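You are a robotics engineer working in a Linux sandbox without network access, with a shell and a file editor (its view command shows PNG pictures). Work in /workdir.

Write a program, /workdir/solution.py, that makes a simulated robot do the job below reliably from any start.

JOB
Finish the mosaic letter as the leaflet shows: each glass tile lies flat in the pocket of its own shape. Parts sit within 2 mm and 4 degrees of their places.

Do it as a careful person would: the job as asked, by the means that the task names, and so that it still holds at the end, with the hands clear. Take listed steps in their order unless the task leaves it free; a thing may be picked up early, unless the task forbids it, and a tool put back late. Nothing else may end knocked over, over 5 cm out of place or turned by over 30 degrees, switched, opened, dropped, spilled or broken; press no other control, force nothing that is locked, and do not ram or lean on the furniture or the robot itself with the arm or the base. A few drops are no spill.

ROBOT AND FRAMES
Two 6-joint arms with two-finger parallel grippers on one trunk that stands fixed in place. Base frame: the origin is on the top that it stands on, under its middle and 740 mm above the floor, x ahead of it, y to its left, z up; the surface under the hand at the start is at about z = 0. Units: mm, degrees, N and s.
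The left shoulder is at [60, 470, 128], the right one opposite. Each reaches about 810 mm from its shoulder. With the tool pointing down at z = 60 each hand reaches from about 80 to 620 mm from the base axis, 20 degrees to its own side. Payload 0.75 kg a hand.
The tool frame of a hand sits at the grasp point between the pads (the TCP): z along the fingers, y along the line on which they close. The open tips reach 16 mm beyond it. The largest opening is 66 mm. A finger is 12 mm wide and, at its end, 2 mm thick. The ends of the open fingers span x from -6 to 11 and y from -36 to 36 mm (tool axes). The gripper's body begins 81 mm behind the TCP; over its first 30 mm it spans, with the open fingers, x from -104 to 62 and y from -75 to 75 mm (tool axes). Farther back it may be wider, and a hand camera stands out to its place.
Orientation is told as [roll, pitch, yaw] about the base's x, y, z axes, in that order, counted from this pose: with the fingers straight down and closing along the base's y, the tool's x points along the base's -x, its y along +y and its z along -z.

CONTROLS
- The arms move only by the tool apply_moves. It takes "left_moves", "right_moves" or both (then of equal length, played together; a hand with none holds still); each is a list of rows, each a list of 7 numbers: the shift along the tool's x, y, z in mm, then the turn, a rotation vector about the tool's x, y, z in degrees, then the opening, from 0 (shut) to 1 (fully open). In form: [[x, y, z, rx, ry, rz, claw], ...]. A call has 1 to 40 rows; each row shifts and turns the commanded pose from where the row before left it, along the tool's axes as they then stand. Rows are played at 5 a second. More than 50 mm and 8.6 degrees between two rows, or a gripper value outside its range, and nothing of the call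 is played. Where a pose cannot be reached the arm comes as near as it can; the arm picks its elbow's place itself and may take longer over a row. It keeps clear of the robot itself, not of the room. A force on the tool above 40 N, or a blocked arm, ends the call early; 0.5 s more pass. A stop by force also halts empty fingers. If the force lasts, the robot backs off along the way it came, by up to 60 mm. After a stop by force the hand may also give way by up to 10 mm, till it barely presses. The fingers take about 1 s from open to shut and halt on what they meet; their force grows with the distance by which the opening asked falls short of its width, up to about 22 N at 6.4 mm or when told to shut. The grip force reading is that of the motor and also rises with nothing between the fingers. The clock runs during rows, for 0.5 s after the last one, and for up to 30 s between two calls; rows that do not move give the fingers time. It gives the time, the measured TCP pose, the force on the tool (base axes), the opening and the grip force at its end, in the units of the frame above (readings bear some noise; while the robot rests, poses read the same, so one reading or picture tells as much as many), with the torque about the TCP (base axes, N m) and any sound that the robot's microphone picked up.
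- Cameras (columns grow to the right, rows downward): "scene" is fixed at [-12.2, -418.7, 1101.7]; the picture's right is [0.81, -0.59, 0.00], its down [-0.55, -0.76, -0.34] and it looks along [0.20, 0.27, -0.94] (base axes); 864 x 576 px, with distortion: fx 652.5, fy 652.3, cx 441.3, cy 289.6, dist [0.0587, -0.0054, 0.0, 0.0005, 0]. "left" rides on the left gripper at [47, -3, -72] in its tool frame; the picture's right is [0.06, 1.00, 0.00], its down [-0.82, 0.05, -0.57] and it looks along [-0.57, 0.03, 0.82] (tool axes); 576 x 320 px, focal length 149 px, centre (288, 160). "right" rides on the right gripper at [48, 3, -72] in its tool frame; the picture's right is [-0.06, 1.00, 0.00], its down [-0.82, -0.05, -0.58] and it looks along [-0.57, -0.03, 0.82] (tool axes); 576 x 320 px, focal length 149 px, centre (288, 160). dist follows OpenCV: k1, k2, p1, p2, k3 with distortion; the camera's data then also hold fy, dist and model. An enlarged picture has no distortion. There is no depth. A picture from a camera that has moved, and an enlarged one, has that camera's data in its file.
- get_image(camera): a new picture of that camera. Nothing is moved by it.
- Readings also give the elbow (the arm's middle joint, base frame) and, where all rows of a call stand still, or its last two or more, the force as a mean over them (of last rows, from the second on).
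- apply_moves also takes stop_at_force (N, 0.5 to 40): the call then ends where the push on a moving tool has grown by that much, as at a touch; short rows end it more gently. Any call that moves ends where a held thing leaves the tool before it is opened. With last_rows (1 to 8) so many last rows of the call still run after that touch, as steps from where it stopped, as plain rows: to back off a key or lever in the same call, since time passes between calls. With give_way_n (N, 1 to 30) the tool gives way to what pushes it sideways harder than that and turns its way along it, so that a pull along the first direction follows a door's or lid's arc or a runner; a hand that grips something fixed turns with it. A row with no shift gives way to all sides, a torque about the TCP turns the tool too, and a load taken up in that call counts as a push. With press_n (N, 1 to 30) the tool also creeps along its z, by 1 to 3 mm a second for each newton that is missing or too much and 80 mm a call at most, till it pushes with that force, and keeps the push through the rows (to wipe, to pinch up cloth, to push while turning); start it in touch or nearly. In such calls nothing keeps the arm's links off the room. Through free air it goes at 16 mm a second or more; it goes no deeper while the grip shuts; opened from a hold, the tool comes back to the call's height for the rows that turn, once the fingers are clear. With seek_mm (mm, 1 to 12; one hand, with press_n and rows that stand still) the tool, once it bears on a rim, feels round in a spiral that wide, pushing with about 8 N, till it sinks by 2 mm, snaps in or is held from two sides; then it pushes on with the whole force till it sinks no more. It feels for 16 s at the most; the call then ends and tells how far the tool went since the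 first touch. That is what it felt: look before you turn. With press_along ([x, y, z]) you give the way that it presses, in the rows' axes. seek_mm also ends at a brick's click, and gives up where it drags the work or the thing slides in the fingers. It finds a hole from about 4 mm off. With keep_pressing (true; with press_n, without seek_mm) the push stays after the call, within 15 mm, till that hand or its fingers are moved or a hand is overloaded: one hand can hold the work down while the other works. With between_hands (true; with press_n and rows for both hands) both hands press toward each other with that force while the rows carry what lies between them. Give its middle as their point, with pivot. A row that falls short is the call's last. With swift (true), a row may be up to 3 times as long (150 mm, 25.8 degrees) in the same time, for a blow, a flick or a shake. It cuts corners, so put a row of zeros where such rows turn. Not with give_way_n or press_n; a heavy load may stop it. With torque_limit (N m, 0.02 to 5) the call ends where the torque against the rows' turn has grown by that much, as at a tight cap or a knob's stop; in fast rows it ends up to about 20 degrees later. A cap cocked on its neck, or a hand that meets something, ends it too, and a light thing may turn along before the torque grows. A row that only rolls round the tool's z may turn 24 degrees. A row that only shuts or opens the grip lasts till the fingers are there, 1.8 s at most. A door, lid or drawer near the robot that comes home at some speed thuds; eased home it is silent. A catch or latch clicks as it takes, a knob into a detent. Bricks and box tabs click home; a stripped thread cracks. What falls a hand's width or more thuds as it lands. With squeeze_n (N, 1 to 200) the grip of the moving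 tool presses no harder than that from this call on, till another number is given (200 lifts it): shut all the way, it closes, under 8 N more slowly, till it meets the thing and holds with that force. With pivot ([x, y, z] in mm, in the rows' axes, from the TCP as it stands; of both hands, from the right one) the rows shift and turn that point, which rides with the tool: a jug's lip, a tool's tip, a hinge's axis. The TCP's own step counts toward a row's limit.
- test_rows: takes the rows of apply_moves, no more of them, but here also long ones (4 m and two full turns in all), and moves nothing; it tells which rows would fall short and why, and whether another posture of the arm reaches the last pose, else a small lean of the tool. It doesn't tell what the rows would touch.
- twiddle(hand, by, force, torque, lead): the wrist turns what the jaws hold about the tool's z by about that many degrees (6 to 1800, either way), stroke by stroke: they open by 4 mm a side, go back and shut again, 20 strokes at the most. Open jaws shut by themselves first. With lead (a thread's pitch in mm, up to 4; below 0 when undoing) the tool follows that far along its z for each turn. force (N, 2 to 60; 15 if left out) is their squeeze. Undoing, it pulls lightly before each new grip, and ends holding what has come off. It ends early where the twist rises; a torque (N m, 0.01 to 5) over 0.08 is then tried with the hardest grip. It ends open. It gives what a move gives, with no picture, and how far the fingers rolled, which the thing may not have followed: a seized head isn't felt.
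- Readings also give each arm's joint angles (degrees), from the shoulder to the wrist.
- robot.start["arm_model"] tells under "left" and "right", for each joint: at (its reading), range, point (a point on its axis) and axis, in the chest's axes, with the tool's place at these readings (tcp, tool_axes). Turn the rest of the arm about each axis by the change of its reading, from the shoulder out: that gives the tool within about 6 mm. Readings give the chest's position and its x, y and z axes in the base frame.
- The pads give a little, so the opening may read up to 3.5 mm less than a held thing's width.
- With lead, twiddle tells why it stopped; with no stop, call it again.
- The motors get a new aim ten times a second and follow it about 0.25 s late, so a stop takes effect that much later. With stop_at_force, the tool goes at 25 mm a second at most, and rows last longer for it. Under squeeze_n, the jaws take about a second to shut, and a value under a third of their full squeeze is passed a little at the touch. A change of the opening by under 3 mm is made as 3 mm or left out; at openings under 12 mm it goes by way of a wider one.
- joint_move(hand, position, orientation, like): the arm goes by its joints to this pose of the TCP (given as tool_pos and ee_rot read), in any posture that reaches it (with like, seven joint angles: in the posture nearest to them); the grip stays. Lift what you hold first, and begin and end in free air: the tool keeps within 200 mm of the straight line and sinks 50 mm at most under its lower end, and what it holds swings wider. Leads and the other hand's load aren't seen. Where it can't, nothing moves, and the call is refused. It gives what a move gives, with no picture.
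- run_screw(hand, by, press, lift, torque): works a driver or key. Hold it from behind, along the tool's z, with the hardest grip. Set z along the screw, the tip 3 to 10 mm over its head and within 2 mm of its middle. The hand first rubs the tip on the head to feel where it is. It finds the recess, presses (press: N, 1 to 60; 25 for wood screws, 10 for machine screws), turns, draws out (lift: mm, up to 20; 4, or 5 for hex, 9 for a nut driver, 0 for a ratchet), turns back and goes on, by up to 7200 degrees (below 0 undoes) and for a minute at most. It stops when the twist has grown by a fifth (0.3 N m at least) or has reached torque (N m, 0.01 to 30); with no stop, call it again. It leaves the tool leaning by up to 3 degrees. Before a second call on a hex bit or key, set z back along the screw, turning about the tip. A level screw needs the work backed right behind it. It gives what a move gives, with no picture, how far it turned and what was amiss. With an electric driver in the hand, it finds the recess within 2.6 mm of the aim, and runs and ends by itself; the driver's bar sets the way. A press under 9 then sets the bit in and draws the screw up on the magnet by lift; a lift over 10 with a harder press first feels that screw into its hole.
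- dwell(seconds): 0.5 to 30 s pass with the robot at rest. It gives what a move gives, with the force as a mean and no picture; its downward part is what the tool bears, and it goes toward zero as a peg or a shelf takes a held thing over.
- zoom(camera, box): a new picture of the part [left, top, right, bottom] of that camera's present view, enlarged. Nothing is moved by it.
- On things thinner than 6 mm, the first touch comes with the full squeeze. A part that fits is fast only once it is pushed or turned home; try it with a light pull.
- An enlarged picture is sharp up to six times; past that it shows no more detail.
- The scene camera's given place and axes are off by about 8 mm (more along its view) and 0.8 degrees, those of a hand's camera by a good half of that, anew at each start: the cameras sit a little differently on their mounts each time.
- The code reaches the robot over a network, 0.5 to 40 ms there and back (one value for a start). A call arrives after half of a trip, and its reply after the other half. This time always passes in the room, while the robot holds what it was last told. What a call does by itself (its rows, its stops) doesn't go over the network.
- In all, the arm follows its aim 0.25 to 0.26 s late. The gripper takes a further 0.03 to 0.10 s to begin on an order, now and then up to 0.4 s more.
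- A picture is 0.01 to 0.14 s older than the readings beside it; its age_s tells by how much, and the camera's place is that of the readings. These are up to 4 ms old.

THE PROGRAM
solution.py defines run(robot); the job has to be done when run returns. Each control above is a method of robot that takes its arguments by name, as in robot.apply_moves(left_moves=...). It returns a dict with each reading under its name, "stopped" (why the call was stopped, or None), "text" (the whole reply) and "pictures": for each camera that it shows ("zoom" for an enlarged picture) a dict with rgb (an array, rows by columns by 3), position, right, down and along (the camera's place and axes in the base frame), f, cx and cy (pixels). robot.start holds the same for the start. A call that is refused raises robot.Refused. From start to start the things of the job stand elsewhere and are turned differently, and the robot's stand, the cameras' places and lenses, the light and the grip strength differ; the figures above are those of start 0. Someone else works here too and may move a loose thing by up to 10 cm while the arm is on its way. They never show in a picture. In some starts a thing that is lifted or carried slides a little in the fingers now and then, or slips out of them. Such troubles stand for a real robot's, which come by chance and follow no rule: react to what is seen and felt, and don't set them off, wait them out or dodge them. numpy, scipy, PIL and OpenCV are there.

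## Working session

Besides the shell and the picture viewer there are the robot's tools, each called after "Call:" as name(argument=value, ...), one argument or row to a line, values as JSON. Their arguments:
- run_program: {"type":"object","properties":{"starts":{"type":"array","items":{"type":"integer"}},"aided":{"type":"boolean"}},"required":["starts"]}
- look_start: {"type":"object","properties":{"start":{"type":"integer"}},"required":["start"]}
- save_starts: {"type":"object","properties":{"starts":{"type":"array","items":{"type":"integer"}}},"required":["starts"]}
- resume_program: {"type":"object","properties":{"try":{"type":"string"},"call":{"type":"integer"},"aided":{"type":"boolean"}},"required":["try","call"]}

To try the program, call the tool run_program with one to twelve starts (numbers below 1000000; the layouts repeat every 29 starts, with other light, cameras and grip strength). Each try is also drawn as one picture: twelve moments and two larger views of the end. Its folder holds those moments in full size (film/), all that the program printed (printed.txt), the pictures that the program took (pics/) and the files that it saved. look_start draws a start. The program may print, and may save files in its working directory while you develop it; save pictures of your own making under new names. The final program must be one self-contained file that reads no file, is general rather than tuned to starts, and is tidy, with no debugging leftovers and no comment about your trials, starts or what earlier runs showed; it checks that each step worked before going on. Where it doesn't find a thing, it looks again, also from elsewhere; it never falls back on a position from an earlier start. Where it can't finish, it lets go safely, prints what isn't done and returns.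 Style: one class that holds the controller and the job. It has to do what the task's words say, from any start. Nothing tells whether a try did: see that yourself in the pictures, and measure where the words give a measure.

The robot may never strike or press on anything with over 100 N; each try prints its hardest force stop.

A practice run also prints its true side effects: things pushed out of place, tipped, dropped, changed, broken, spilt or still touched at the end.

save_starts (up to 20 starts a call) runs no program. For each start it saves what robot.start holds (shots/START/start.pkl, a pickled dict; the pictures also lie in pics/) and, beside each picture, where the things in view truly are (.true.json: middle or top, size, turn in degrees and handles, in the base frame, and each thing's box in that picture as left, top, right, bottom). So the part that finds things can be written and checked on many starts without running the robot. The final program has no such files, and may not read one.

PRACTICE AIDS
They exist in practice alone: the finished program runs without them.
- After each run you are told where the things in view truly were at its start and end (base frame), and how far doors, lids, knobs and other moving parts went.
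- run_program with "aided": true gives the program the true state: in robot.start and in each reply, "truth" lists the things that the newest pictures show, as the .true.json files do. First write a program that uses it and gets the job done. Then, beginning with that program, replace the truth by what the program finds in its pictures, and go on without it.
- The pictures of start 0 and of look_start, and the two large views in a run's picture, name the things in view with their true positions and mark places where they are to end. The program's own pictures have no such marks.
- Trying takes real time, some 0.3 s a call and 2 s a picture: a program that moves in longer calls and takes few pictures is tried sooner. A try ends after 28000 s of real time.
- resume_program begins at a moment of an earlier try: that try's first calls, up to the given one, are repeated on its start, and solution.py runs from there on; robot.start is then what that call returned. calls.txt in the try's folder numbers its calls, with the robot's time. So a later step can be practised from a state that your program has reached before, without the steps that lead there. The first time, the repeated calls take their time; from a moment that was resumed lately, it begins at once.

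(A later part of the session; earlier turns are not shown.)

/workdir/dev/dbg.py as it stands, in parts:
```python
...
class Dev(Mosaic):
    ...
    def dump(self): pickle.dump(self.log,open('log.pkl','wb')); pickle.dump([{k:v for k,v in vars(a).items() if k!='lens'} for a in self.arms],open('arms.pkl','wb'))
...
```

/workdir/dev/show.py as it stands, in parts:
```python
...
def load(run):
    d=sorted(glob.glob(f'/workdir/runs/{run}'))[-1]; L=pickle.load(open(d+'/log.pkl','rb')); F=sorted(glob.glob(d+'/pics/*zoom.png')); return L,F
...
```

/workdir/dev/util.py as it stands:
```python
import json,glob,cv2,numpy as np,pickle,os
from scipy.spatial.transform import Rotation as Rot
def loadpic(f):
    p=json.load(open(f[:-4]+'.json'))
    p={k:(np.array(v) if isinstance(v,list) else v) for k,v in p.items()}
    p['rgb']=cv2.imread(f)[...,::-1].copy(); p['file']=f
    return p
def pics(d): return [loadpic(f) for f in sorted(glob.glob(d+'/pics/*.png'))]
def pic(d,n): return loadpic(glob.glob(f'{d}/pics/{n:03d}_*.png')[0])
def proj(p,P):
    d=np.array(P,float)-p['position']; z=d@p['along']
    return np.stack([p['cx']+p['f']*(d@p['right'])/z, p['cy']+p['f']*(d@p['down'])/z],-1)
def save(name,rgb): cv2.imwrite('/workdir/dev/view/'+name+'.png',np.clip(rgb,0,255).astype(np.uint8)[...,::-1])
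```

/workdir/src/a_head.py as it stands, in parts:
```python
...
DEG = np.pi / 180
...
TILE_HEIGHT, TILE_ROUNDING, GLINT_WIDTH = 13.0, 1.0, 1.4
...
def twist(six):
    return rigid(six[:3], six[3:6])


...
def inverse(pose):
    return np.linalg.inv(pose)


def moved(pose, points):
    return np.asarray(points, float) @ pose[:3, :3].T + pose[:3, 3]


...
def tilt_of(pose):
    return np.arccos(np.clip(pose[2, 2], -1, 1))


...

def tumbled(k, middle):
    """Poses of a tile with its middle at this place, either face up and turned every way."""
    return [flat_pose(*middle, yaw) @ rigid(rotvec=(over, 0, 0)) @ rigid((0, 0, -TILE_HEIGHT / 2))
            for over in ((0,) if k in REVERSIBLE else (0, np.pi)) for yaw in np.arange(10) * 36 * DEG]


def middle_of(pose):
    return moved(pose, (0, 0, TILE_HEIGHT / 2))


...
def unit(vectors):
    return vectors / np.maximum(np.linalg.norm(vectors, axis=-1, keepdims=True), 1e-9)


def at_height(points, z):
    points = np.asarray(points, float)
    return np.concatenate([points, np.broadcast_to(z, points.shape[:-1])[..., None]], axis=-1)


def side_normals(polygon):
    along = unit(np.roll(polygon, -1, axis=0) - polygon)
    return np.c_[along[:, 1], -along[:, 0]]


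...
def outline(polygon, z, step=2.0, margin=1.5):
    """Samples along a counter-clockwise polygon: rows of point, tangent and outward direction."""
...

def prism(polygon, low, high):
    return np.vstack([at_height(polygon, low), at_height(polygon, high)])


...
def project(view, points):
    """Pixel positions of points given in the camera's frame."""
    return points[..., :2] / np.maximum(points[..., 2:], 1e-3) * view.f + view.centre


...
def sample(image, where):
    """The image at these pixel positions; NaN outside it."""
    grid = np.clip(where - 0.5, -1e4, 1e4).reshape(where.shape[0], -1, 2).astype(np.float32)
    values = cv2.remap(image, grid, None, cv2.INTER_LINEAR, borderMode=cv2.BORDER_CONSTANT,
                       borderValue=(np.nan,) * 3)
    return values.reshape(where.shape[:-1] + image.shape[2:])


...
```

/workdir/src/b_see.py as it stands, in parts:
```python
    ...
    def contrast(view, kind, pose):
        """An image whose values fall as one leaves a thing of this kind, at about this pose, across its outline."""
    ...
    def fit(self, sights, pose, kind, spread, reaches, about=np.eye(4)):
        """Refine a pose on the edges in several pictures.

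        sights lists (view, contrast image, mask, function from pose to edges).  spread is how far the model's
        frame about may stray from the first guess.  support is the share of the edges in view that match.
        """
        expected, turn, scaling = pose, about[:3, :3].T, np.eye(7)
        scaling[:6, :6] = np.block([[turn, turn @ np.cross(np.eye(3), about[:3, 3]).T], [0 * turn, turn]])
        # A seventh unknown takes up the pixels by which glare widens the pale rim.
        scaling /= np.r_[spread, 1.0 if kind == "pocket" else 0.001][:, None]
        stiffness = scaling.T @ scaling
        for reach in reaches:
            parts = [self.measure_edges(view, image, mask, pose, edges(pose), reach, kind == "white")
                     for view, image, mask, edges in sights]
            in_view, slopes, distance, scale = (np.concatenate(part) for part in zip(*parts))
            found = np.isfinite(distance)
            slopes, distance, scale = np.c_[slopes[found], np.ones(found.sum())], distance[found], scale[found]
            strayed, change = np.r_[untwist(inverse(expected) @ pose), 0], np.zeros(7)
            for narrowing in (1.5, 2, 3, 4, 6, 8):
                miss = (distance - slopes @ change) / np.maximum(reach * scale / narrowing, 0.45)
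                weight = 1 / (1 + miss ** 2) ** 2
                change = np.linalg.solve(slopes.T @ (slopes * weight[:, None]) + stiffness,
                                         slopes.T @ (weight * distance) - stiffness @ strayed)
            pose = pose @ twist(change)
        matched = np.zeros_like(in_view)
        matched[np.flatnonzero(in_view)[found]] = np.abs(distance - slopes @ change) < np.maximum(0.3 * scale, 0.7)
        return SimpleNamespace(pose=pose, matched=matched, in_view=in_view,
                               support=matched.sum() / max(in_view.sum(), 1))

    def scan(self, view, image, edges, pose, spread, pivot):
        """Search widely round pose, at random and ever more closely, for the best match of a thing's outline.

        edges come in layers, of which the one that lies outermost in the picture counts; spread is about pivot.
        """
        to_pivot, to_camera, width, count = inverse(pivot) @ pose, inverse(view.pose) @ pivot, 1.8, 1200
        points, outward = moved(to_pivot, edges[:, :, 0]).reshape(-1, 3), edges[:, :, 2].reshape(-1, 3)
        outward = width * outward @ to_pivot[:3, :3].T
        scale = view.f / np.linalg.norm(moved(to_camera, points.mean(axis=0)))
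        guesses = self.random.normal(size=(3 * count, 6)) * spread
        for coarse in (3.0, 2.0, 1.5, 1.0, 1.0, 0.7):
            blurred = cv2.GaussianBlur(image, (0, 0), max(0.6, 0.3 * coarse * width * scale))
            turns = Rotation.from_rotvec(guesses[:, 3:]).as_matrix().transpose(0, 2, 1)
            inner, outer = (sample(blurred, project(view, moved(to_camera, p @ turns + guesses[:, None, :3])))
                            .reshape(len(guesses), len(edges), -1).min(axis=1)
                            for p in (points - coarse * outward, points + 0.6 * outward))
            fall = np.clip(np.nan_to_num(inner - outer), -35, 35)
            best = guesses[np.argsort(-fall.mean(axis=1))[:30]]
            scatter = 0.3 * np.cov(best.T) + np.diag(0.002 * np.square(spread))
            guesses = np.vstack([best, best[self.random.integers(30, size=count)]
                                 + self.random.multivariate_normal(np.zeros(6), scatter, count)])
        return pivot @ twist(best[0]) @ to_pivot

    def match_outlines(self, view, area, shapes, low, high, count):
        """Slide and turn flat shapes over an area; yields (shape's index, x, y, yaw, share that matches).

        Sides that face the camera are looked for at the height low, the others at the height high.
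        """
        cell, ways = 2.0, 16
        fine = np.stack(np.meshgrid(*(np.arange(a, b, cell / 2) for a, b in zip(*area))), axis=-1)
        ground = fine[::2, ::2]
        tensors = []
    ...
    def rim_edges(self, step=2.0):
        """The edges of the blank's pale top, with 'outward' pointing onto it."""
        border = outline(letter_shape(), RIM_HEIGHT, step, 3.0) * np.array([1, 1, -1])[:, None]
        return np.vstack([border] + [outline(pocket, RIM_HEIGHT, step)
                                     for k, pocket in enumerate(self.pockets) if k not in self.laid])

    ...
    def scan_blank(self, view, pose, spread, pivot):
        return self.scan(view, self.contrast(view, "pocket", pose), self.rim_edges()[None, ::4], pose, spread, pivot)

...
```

```bash
cd /workdir/dev && f(){ awk -v a=$2 -v b=$3 '$1>=a && $1<=b' ../runs/$1/log.txt | grep -v "route\|glimpse\|search\|RECOVER\|load" | cut -c1-125 | sed 's/ d \[.*//; s/(.s; real.*//'; echo; }; f 023_start10 189 400;  f 023_start12 308 560
```

```text
 189 DROPTEST 0 [369 127 72] blank frame [67 42 72]
 192 TROUBLE dropped on purpose
 196   spot #63-63 FALLEN 0:0.96(361,57,18,t167) 3s
 196 PLAN 0 green [361 57 18] left lean 41 stage 1 tilt 167 cost 0.0 -> [355 270] 
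 205    fit #64 green s0.32 n32 z 12.7 tilt 0.0
 205    fit #64 perched green s0.97 n75 z 11.7 tilt 32.4
 205 PLAN 0 green [354 70 12] left lean 16 stage 0 tilt 32 cost 5.2 -> [355 255] 
 211    fit #65 green s0.77 n47 z 11.6 tilt 0.0
 211    fit #65 perched green s1.00 n99 z 19.6 tilt 167.1
 211 PLAN 0 green [361 57 20] left lean 42 stage 1 tilt 167 cost 0.0 -> [355 285] 
 222    fit #66 green s0.41 n32 z 18.0 tilt 0.0
 222    fit #66 perched green s0.83 n112 z 16.8 tilt 168.5
 226    steer [2.5 2.3 -14.8 2.4 -1.9 2.1] -> 2 True 0.7 [1.0 -0.1 -0.9 -0.5 -0.4 0.2]
 230    steer [-0.4 2.9 -0.3 -0.0 -0.3 0.3] -> 3 True 0.9 [0.6 0.4 0.4 -0.6 -0.1 0.5]
 232    fit #67 green s0.00 n0 z 16.8 tilt 168.5
 232    fit #67 green s0.73 n55 z 18.7 tilt 167.4
 232 TROUBLE tile 1 does not sit in the fingers as it should
 239   spot #70-70 FALLEN 0:0.92(361,57,20,t164) 3s
 239 PLAN 0 green [361 57 20] left lean 39 stage 1 tilt 164 cost 0.0 -> [370 255] 
 251    fit #71 green s0.45 n33 z 17.8 tilt 0.0
 251    fit #71 perched green s0.95 n112 z 19.0 tilt 165.5
 254    steer [-0.4 -1.1 -10.5 1.6 -1.7 -0.3] -> 1 True 1.0 [-1.4 1.4 -2.5 0.5 -0.2 0.3]
 259    steer [1.0 0.7 0.1 0.0 0.4 0.6] -> 3 True 1.1 [0.7 -0.9 1.1 -0.3 0.2 0.3]
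 260    fit #72 green s0.21 n14 z 18.9 tilt 165.8
 260    fit #72 green s0.62 n43 z 18.7 tilt 167.0
 260 TROUBLE tile 1 does not sit in the fingers as it should
 268   spot #75-75 FALLEN 0:0.95(362,57,20,t166) 3s
 268 PLAN 0 green [362 57 20] left lean 38 stage 1 tilt 166 cost 0.0 -> [295 270] 
 279    fit #76 green s0.48 n36 z 16.6 tilt 0.0
 279    fit #76 perched green s0.96 n112 z 18.8 tilt 165.7
 280    steer [1.7 -1.7 -8.9 1.5 -0.7 -0.1] -> 1 True 0.7 [-0.1 1.1 -0.6 0.2 -0.1 -0.1]
 285    steer [-0.8 1.6 -0.3 0.2 0.3 0.5] -> 3 True 0.7 [-0.4 -0.5 0.1 -0.1 -0.1 1.1]
 286    fit #77 green s0.75 n51 z 19.0 tilt 166.1
 286    fit #77 green s1.00 n25 z 26.5 tilt 166.4
 288    steer [0.5 0.7 0.4 -0.2 0.0 0.4] -> 0 True 0.9 
 290 TROUBLE the fingers missed tile 1
 298   spot #79-79 FALLEN 0:1.00(362,56,18,t166) 4s
 298 PLAN 0 green [362 56 18] left lean 35 stage 1 tilt 166 cost 0.0 -> [370 270] 
 307    fit #80 green s0.58 n41 z 16.8 tilt 0.0
 307    fit #80 perched green s0.93 n114 z 18.7 tilt 164.4
 310    steer [1.1 0.9 -8.0 1.4 1.0 0.1] -> 1 True 1.1 [-0.2 1.8 -0.9 0.1 -0.0 0.0]
 313    steer [-0.4 0.5 -1.3 0.0 0.2 0.0] -> 1 True 0.9 [0.3 0.9 -0.1 0.1 -0.1 -0.2]
 314    fit #81 green s0.83 n62 z 19.0 tilt 164.7
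 314    fit #81 green s1.00 n25 z 25.7 tilt 165.0
 317    steer [0.2 -0.1 0.4 -0.3 -0.1 -0.2] -> 0 True 0.5 
 318 TROUBLE the fingers missed tile 1
 326   spot #83-85 FALLEN 0:0.84(363,53,14,t47) 0:0.43(383,42,35,t105) 0:0.42(358,77,38,t111) 14s
 326 PLAN 0 green [363 53 14] left lean 18 stage 0 tilt 47 cost 0.0 -> [370 255] 
 339    fit #86 green s0.34 n36 z 15.0 tilt 0.0
 339    fit #86 perched green s1.00 n105 z 17.8 tilt 165.3
 339 PLAN 0 green [363 56 18] left lean 34 stage 1 tilt 165 cost 0.0 -> [310 270] 
 346    fit #87 green s0.38 n40 z 16.3 tilt 0.0
 346    fit #87 perched green s1.00 n129 z 18.0 tilt 165.6
 347    steer [0.3 0.2 -9.2 -0.4 0.3 0.0] -> 1 True 0.3 [-0.4 0.1 -1.7 -0.0 0.2 0.3]
 352    steer [0.4 1.7 -0.7 -0.1 0.2 -0.1] -> 4 True 0.7 [-0.6 0.2 0.2 -0.2 -0.3 -0.2]
 354    fit #88 green s1.00 n77 z 18.0 tilt 165.6
 362    fit #89 green s0.99 n81 z 46.6 tilt 89.4
 364    steer [-0.0 0.3 -2.8 0.3 -0.0 -0.2] -> 1 True 0.4 [-0.1 0.7 -0.2 0.4 -0.3 -0.3]
 366    lower [-0.1 0.8 0.0 0.4 0.6 -0.1] F [-0.6, 2.3, 5.3]
 368 PLAN 0 green [310 271 19] left lean 42 stage 0 tilt 90 cost 0.0 -> [325 255] 
 375    fit #90 green s0.44 n35 z 18.6 tilt 0.0
 375    fit #90 perched green s0.51 n42 z 20.4 tilt 32.7
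 375 TROUBLE tile 1 is not where it was
 384   spot #92-92 FALLEN 0:0.40(317,284,16,t115) 7s
 389   spot #94-95 FALLEN 0:0.41(322,259,7,t7) 0:0.41(323,260,9,t9) 10s
 396   spot #97-99 FALLEN 0:0.87(323,265,16,t90) 0:0.44(302,243,33,t78) 0:1.00(311,271,19,t89) 10s
 396 PLAN 0 green [311 271 19] left lean 53 stage 0 tilt 89 cost 0.0 -> [340 270] 

 308 DROPTEST 2 [143 -1 46] blank frame [-165 6 46]
 310 TROUBLE dropped on purpose
 317   spot #81-82 FALLEN 2:0.48(149,-6,21,t36) 2:0.39(144,14,24,t90) 6s
 322   spot #84-86 FALLEN 2:0.55(147,-10,2,t23) 2:0.43(147,9,19,t66) 2:0.35(158,-12,27,t58) 10s
 330   spot #88-90 FALLEN 2:0.40(152,3,13,t54) 2:0.33(-2,-14,19,t79) 2:0.42(138,13,17,t74) 13s
 337   spot #93-94 FALLEN 2:0.46(147,-9,-2,t30) 2:0.47(129,3,26,t114) 6s
 348   spot #97-99 FALLEN 2:0.71(144,-9,13,t56) 2:0.44(136,-1,27,t107) 2:0.34(148,-17,21,t74) 9s
 348 FIND [2]
 357   spot #106-106 close 3:0.60(80,-676) 2s
 378   spot #112-114 FALLEN 2:0.63(568,-579,8,t125) 2:0.50(599,-526,8,t58) 2:0.41(553,-589,11,t72) 12s
 390   spot #117-117 FALLEN 2:0.93(146,-7,18,t159) 3s
 390 FOUND missing []
 390 PLAN 2 blue [146 -7 18] left lean 31 stage 1 tilt 159 cost 0.0 -> [235 165] 
 402    fit #118 blue s0.29 n17 z 17.6 tilt 0.0
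 402    fit #118 perched blue s0.80 n67 z 17.3 tilt 124.1
 402 PLAN 2 blue [151 -1 17] left lean 11 stage 1 tilt 124 cost 0.0 -> [220 210] 
 410    fit #119 blue s0.55 n45 z 7.6 tilt 0.0
 410    fit #119 perched blue s0.98 n80 z 12.3 tilt 88.6
 415 PLAN 2 blue [152 1 12] right lean 42 stage 0 tilt 89 cost 0.0 -> [145 15] (11s; real 638)
 426    fit #120 blue s0.34 n28 z 10.8 tilt 0.0
 426    fit #120 perched blue s0.49 n40 z 27.2 tilt 164.7
 426 TROUBLE tile 3 is not where it was
 438   spot #122-122 FALLEN 2:0.54(151,1,12,t152) 3s
 441   spot #124-125 FALLEN 2:0.51(149,-14,27,t129) 2:0.44(145,-13,14,t85) 6s
 447   spot #127-127 FALLEN 2:0.40(149,-1,13,t29) 3s
 456   spot #129-130 FALLEN 2:0.48(138,-5,20,t62) 2:0.48(132,8,34,t115) 5s
 466   spot #133-135 FALLEN 2:0.54(146,-4,22,t51) 2:0.41(147,1,23,t72) 2:0.41(162,-28,25,t85) 6s
 466 FIND [2]
 486   spot #147-149 FALLEN 2:0.67(562,-546,16,t59) 2:0.69(593,-538,19,t121) 2:0.37(643,-538,24,t65) 8s
 500   spot #153-153 FALLEN 2:1.00(152,2,13,t87) 2s
 500 FOUND missing []
 505 PLAN 2 blue [152 2 13] right lean 41 stage 0 tilt 87 cost 0.0 -> [85 -105] 
 512    fit #154 blue s0.40 n34 z 11.6 tilt 0.0
 512    fit #154 perched blue s0.79 n65 z 14.8 tilt 70.3
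 518 PLAN 2 blue [151 -3 15] left lean 23 stage 0 tilt 70 cost 0.0 -> [145 15] 
 524    fit #155 blue s0.35 n29 z 10.3 tilt 0.0
 524    fit #155 perched blue s0.55 n32 z 17.7 tilt 31.0
 524 TROUBLE tile 3 is not where it was
 533   spot #157-159 FALLEN 2:0.52(150,-11,26,t56) 2:0.42(136,14,31,t92) 2:0.52(155,-16,35,t112) 7s
 538   spot #161-163 FALLEN 2:0.78(149,-2,19,t120) 2:0.24(183,-16,36,t98) 2:0.34(131,-3,-1,t30) 6s
 544   spot #165-166 FALLEN 2:0.52(138,3,37,t134) 2:0.46(147,3,18,t79) 4s
 549   spot #168-169 FALLEN 2:0.44(150,4,23,t35) 2:0.44(131,5,14,t93) 5s
 560   spot #172-172 FALLEN 2:1.00(151,2,11,t91) 1s
 560 PLAN 2 blue [151 2 11] right lean 44 stage 0 tilt 91 cost 0.0 -> [85 135] 
```

```bash
cd /workdir/dev && python3 show.py 4 023_start10 64 67 77 90 023_start12 81 97 118 120 023_start23 $(grep -m1 -A12 "DROPTEST 8" ../runs/023_start23/log.txt | grep FALLEN | head -1 | sed 's/.*-\([0-9]*\) FALLEN.*/\1/') 023_start6 $(grep -m1 -A12 "DROPTEST 4" ../runs/023_start6/log.txt | grep FALLEN | tail -1 | sed 's/.*-\([0-9]*\) FALLEN.*/\1/') 023_start3 184 209;  f(){ awk -v a=$2 -v b=$3 '$1>=a && $1<=b' ../runs/$1/log.txt | grep -v "route\|glimpse\|search\|RECOVER\|steer" | cut -c1-125 | sed 's/ d \[.*//; s/(.s; real.*//'; echo; }; f 023_start19 540 640
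```

```text
 540 DROPTEST 5 [375 118 70] blank frame [68 129 70]
 542 TROUBLE dropped on purpose
 547   spot #114-114 FALLEN 5:0.97(415,145,12,t179) 2s
 547 PLAN 5 green [415 145 12] left lean 1 stage 2 tilt 179 cost 0.7 -> [385 165] 
 558    fit #115 green s0.35 n31 z 12.7 tilt 0.0
 558    fit #115 perched green s1.00 n112 z 11.8 tilt 179.1
 565    fit #116 green s0.98 n86 z 12.6 tilt 179.1
 565    load [0.4 0.5 -0.5 -0.1 0.1 0.6] open 38.3/38.7
 567    fit #117 green s0.98 n87 z 40.6 tilt 180.0
 567    load [0.4 0.5 -0.4 -0.1 -0.1 0.7] open 38.3/38.7
 570    lower [-1.9 0.5 -0.5 0.5 0.5 -0.2] F [-3.4, 4.1, 4.8]
 572 PLAN 5 green [383 165 13] left lean 48 stage 1 tilt 180 cost 0.7 -> [370 165] 
 582    fit #118 green s0.49 n42 z 11.1 tilt 0.0
 582    fit #118 perched green s0.87 n76 z 13.2 tilt 178.5
 587    fit #119 green s0.43 n27 z 13.5 tilt 178.6
 587    fit #119 green s0.63 n45 z 12.5 tilt 178.6
 587 TROUBLE tile 6 does not sit in the fingers as it should
 596   spot #121-121 FALLEN 5:1.00(381,160,12,t177) 1s
 596 PLAN 5 green [381 160 12] left lean 50 stage 1 tilt 177 cost 0.7 -> [340 150] 
 596 TROUBLE no clear way for the left arm
 608   spot #123-123 FALLEN 5:1.00(381,160,12,t178) 1s
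 608 PLAN 5 green [381 160 12] left lean 49 stage 1 tilt 178 cost 0.7 -> [310 165] 
 617    fit #124 green s0.47 n40 z 11.3 tilt 0.0
 617    fit #124 perched green s0.95 n82 z 12.7 tilt 179.2
 624    fit #125 green s0.37 n21 z 12.7 tilt 179.3
 624    fit #125 green s0.88 n23 z 22.3 tilt 179.6
 624    load [-12.3 -0.2 1.6 0.1 -0.5 0.9] open 38.3/38.7
 628 TROUBLE the fingers missed tile 6
 636   spot #127-127 FALLEN 5:1.00(382,159,11,t177) 1s
 636 PLAN 5 green [382 159 11] left lean 46 stage 1 tilt 177 cost 0.7 -> [190 180] 
```

View /workdir/dev/view/s.png

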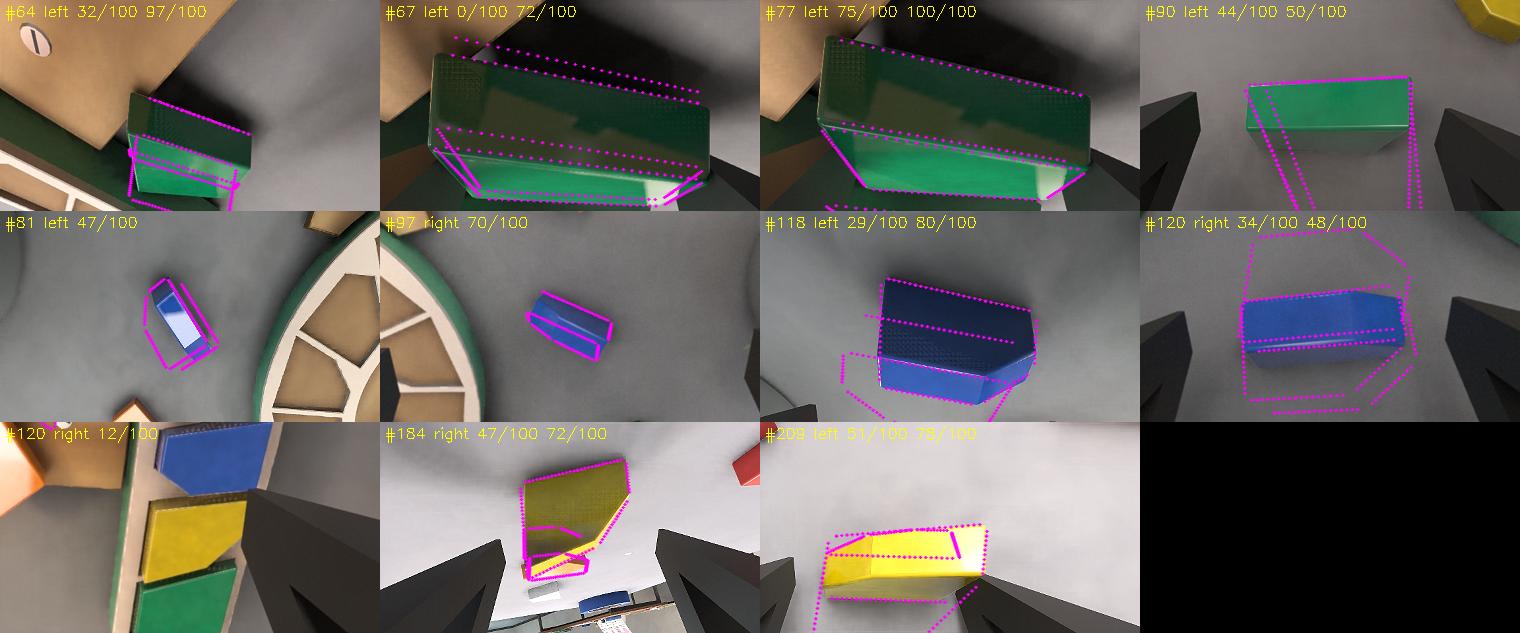

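```bash
cd /workdir/dev && cat t6.py t7.py util.py | head -90; sed -n 1,30p p1.py
```

```text
from show import *
import p1,time
def state(run,n):
    L,F=load(run); m=p1.setup(int(run.split('start')[1])%29); v,e=view_of(L,F,n); m.blank,m.leaflet,m.loose,m.laid=e['blank'],e['leaflet'],dict(e['loose']),set(e['laid']); m.look=lambda *a:v
    m.grip_pose=lambda a:e['grip']; return m,v,e,L
if __name__=='__main__':
    m,v,e,L=state('018_start27',36); t=time.time()
    for s,k,p in m.spot_fallen(v,(np.array([181,-77])-160,np.array([181,-77])+160),0): print(s,p[:3,3].round(1),tilt_of(p)/DEG,time.time()-t)
    for k in (3,4,1): t=time.time(); print(k,[(round(s,2),p[:3,3].round()) for s,k,p in m.spot_fallen(v,(np.array([181,-77])-160,np.array([181,-77])+160),k)],time.time()-t)
from t6 import *
def dr(m,v,k,p,h=.75):
    E=m.tile_edges(k,v,p); E=E[np.abs(E[:,2]).sum(1)>0]; P=pixels(v,moved(p,E[:,0])); c=(P.min(0)+P.max(0))/2; z=190/(np.ptp(P,axis=0).max()*h)
    M=np.array([[z,0,190-c[0]*z],[0,z,190-c[1]*z]]); w=lambda im:cv2.warpAffine(im,M,(380,380),flags=cv2.INTER_CUBIC)
    raw=w(v.image[...,::-1].astype(np.uint8)); con=Mosaic.contrast(v,COLOURS[k],p); con=w(cv2.cvtColor(cv2.normalize(con,None,0,255,cv2.NORM_MINMAX).astype(np.uint8),cv2.COLOR_GRAY2BGR))
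    for q in (P-.5)@M[:,:2].T+M[:,2]: cv2.circle(con,(int(q[0]*4),int(q[1]*4)),4,(255,0,255),-1,cv2.LINE_AA,2)
    return [raw,con]
if __name__=='__main__':
  m,v,e,L=state('018_start27',36); ims=[]
  for i in range(8):
    R=m.spot_fallen(v,(np.array([181,-77])-160,np.array([181,-77])+160),0); s,k,p=max(R,key=lambda r:r[0]); f=m.fit_tile(v,0,[p],(1,1,1,.01,.01,.01),(.5,))
    print(s,moved(p,(0,0,6.5)).round(1),tilt_of(p)/DEG,f.support,f.seen,m.colour_match(v,0,p)); ims+=dr(m,v,0,p)
  sheet(ims,'view/s.png',4,380)
import json,glob,cv2,numpy as np,pickle,os
from scipy.spatial.transform import Rotation as Rot
def loadpic(f):
    p=json.load(open(f[:-4]+'.json'))
    p={k:(np.array(v) if isinstance(v,list) else v) for k,v in p.items()}
    p['rgb']=cv2.imread(f)[...,::-1].copy(); p['file']=f
    return p
def pics(d): return [loadpic(f) for f in sorted(glob.glob(d+'/pics/*.png'))]
def pic(d,n): return loadpic(glob.glob(f'{d}/pics/{n:03d}_*.png')[0])
def proj(p,P):
    d=np.array(P,float)-p['position']; z=d@p['along']
    return np.stack([p['cx']+p['f']*(d@p['right'])/z, p['cy']+p['f']*(d@p['down'])/z],-1)
def save(name,rgb): cv2.imwrite('/workdir/dev/view/'+name+'.png',np.clip(rgb,0,255).astype(np.uint8)[...,::-1])
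from util import *; from core import *
import time,sys,re
class Fake:
    def test_rows(self,**k): return {'text':'every row is in reach'}
def setup(s):
    r=Fake(); r.start=pickle.load(open(f'../shots/{s}/start.pkl','rb')); m=Mosaic(r); m.allowed=lambda *a:True
    for a in m.arms: a.aim=m.joints(a)
    T=[];
    for c in('scene','left','right'):
        for t in json.load(open(f'../shots/{s}/pics/000_{c}.true.json'))['things']:
            if not any(t['centre']==u['centre'] for u in T): T.append(t)
    B=[t for t in T if t['name'].startswith('mosaic')][0]; L=[t for t in T if t['name']=='leaflet'][0]
    m.blank=flat_pose(*B['centre'][:2],0,0); m.leaflet=flat_pose(*L['centre'][:2],0,(L['yaw']+90)*DEG)@rigid((-96.5,0,0))
    sizes=np.array([np.ptp(sh,axis=0)[::-1] for sh in m.shapes])
    for t in T:
        if t['name']=='glass tile':
            d=np.linalg.norm(sizes-t['size'][:2],axis=1)
            for k in m.loose: d[k]+=1.5
            k=int(d.argmin()); sh=m.shapes[k]
            m.loose[k]=flat_pose(*t['centre'][:2],0,(t['yaw']+90)*DEG)@rigid((*-(sh.min(0)+sh.max(0))/2,0))
    return m
if __name__=='__main__':
  for s in map(int,sys.argv[1:]):
    m=setup(s); out=[]; t0=time.time()
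    for k in range(12):
        o='%d'%k
        for it in range(3):
            if k not in m.loose: o+='?'; break
            m.turns[k]+=1; p=m.plan(k)
            if p is None: o+='!!!(%.0f,%.0f)'%tuple(m.loose[k][:2,3]); break
```

```bash
cd /workdir && python3 - <<'E'
import re
def sub(f,a,b):
    s=open(f).read(); assert s.count(a)==1,(f,a,s.count(a)); open(f,'w').write(s.replace(a,b))
def between(f,a,b,new):
    s=open(f).read(); i=s.index(a); j=s.index(b,i); open(f,'w').write(s[:i]+new+s[j:])
between('src/a_head.py','def tumbled(','def middle_of','')
sub('src/a_head.py','''def prism(polygon, low, high):''','''def all_edges(polygon, step):
    """Samples along all edges of a tile: their points, and the normals of the two faces that meet at each."""
    normals, up = at_height(side_normals(polygon), 0), np.array([0, 0, 1.0])
    rows = [(point + z * up, normal, way * up) for point, _, normal in outline(polygon, 0.0, step, 2.5)
            for z, way in ((0, -1), (TILE_HEIGHT, 1))]
    rows += [((*corner, z), normals[i - 1], normals[i]) for i, corner in enumerate(polygon)
             for z in np.linspace(2.5, TILE_HEIGHT - 2.5, max(2, int(TILE_HEIGHT / step)))]
    points, first, second = np.transpose(rows, (1, 0, 2))
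    return points - 0.3 * TILE_ROUNDING * unit(first + second), first, second


def visible_edges(edges, eyes, inner):
    """Rows as from outline for each eye, of the silhouette and, if asked, of the edges that show within it.

    The outward direction is the shorter the more an edge is foreshortened, and zero where it is not seen.
    """
    points, first, second = edges
    sight = unit(eyes[..., None, :] - points)
    a, b = (np.einsum("...ij,ij->...i", sight, normals)[..., None] for normals in (first, second))
    shown = (a * b < 0) | (inner & (np.minimum(a, b) > 0.15))
    outward = (a * second - b * first) * np.where(a > b, 1, -1) * shown
    return np.stack(np.broadcast_arrays(points, unit(np.cross(first, second)), outward), axis=-2)


def prism(polygon, low, high):''')
between('src/b_see.py','    def scan(self','    def match_outlines','''    def scan(self, view, image, edges, pose, spread, pivot, count=1200):
        """Search widely round pose, at random and ever more closely, for the best match of a thing's outline.

        edges gives the outline as seen from places in the thing's frame; spread is about pivot.
        Returns the pose and the mean fall of the image across the outline.
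        """
        to_pivot, to_camera, width = inverse(pivot) @ pose, inverse(view.pose) @ pivot, 1.8
        scale = view.f / np.linalg.norm(moved(inverse(view.pose), middle_of(pose)))
        guesses = self.random.normal(size=(3 * count, 6)) * spread
        for coarse in (3.0, 2.0, 1.5, 1.0, 1.0, 0.7):
            blurred = cv2.GaussianBlur(image, (0, 0), max(0.6, 0.3 * coarse * width * scale))
            poses = np.tile(np.eye(4), (len(guesses), 1, 1))
            poses[:, :3, :3], poses[:, :3, 3] = Rotation.from_rotvec(guesses[:, 3:]).as_matrix(), guesses[:, :3]
            poses = to_camera @ poses @ to_pivot
            points, _, outward = np.moveaxis(edges(inverse(poses)[:, :3, 3]), -2, 0)
            weights = np.linalg.norm(outward, axis=-1)
            inner, outer = (sample(blurred, project(view, (points + by * width * outward)
                                                    @ poses[:, :3, :3].transpose(0, 2, 1) + poses[:, None, :3, 3]))
                            for by in (-coarse, 0.6))
            fall = (np.clip(np.nan_to_num(inner - outer), -35, 35) * weights).sum(axis=-1) / weights.sum(axis=-1)
            best = guesses[np.argsort(-fall)[:count // 40]]
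            scatter = 0.3 * np.cov(best.T) + np.diag(0.002 * np.square(spread))
            guesses = np.vstack([best, best[self.random.integers(len(best), size=count)]
                                 + self.random.multivariate_normal(np.zeros(6), scatter, count)])
        return pivot @ twist(best[0]) @ to_pivot, fall.max()

''')
sub('src/b_see.py','''        return self.scan(view, self.contrast(view, "pocket", pose), self.rim_edges()[None, ::4], pose, spread, pivot)''','''        edges = self.rim_edges()[::4]
        return self.scan(view, self.contrast(view, "pocket", pose), lambda _: edges, pose, spread, pivot)[0]''')
sub('src/b_see.py','reach, kind == "white")','reach, kind in ("white", "any"))')
E
cat > dev/u1.py <<'E'
# collect the pictures of fallen tiles
from show import *
import re
D=[]
for run in sorted(glob.glob('../runs/023_*'))+['../runs/018_start27','../runs/019_start16']:
    run=run.split('/')[-1]; L,F=load(run); looks={l['n']:l for l in L if l['ev']=='look'}
    for l in L:
        if l['ev']=='fit' and l['kind'].startswith('perched'):
            D.append((run,l['n'],l['kind'].split()[1],l['start'],l['pose'],l['m']))
pickle.dump(D,open('fallen.pkl','wb')); print(len(D))
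from collections import defaultdict
G=defaultdict(list)
for r,n,c,s,p,m in D:
    if m>=95: G[r,c].append((n,middle_of(p).round().astype(int).tolist(),round(tilt_of(p)/DEG)))
for g,v in G.items(): print(g,' '.join('#%d%s%d'%(n,str(x).replace(' ',''),t) for n,x,t in v))
E
cd dev; bash build.sh dev/dbg.py dev/s3.py; python3 u1.py
```

```text
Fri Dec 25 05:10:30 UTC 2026
379
('023_start10', 'green') #63[360,57,11]167 #64[355,67,17]32 #65[360,57,13]167 #71[360,57,13]165 #75[360,57,14]166 #76[361,57,13]166 #79[361,57,12]166 #86[361,57,11]165 #87[361,57,12]166 #98[307,247,35]78 #99[316,268,19]89 #108[317,269,18]89 #121[316,293,19]89 #124[316,269,19]89 #132[316,269,19]89
('023_start12', 'green') #41[163,-211,9]3 #49[162,-211,9]10 #56[346,51,37]7 #57[345,51,37]1
('023_start12', 'blue') #94[130,9,23]114 #119[147,-4,12]89 #130[132,14,31]115 #153[147,-2,14]87 #172[147,-3,10]91 #201[597,-530,21]60 #240[582,-536,15]123 #265[147,-4,11]91 #269[147,-4,12]92 #276[149,-3,6]90 #277[147,-4,11]91
('023_start19', 'green') #48[389,74,32]1 #114[415,144,6]179 #115[415,144,5]179 #121[381,159,5]177 #123[381,159,5]178 #124[381,156,6]179 #127[382,159,5]177 #128[381,155,5]179 #131[381,159,5]176 #133[381,159,5]176 #135[382,158,6]165 #136[381,158,6]178 #138[381,159,5]177 #140[382,158,5]178 #141[381,155,6]179 #144[381,158,4]177 #146[381,157,5]178 #147[380,153,6]180 #150[382,155,5]177 #154[383,154,6]177
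('023_start19', 'blue') #67[305,-196,9]177 #71[306,-195,7]178 #75[306,-195,7]179 #79[320,-210,13]94
('023_start23', 'green') #49[378,162,35]2 #50[378,163,38]1
('023_start23', 'blue') #68[236,99,37]0 #69[236,99,37]1
('023_start23', 'red') #104[255,51,36]5 #105[255,51,37]1
('023_start23', 'white') #118[242,40,43]6
('023_start3', 'yellow') #59[280,114,31]110 #68[311,93,33]118 #71[316,106,29]55 #75[321,170,36]179 #76[304,92,27]94 #80[315,89,31]113 #89[307,181,44]70 #91[273,119,53]126 #96[321,170,37]179 #100[277,110,39]71 #103[321,103,30]65 #115[321,169,39]177 #121[283,111,41]107 #124[301,91,17]111 #136[321,170,37]179 #138[302,93,38]90 #152[283,122,47]124 #157[321,170,39]178 #162[314,103,40]107 #167[292,123,47]65 #169[321,169,38]177 #175[297,94,24]93 #178[321,170,36]180 #180[321,91,30]78 #195[264,-127,10]90 #207[270,-120,13]89 #208[266,-125,14]91
('023_start6', 'green') #54[361,-11,7]179 #56[360,-13,6]178 #57[362,-12,6]179 #62[445,242,5]176 #63[445,241,6]179 #66[464,254,18]91 #145[92,9,4]178 #146[92,9,6]180 #149[112,80,18]91
('023_start6', 'blue') #93[117,-54,17]90 #94[119,-52,22]91 #190[290,-35,24]31 #191[291,-35,26]33
('023_start6', 'white') #104[275,71,39]9 #170[163,-349,8]6 #178[238,-83,38]5 #181[126,-103,9]8
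('023_start6', 'orange') #119[219,-105,33]86 #137[324,-11,18]4 #138[324,-11,18]2
('023_start6', 'red') #162[234,-159,11]18 #163[234,-159,10]17
('023_start6', 'yellow') #205[321,-93,33]3 #206[321,-93,32]2
('019_start16', 'red') #154[166,-367,6]2
('019_start16', 'orange') #225[236,-521,7]1
```

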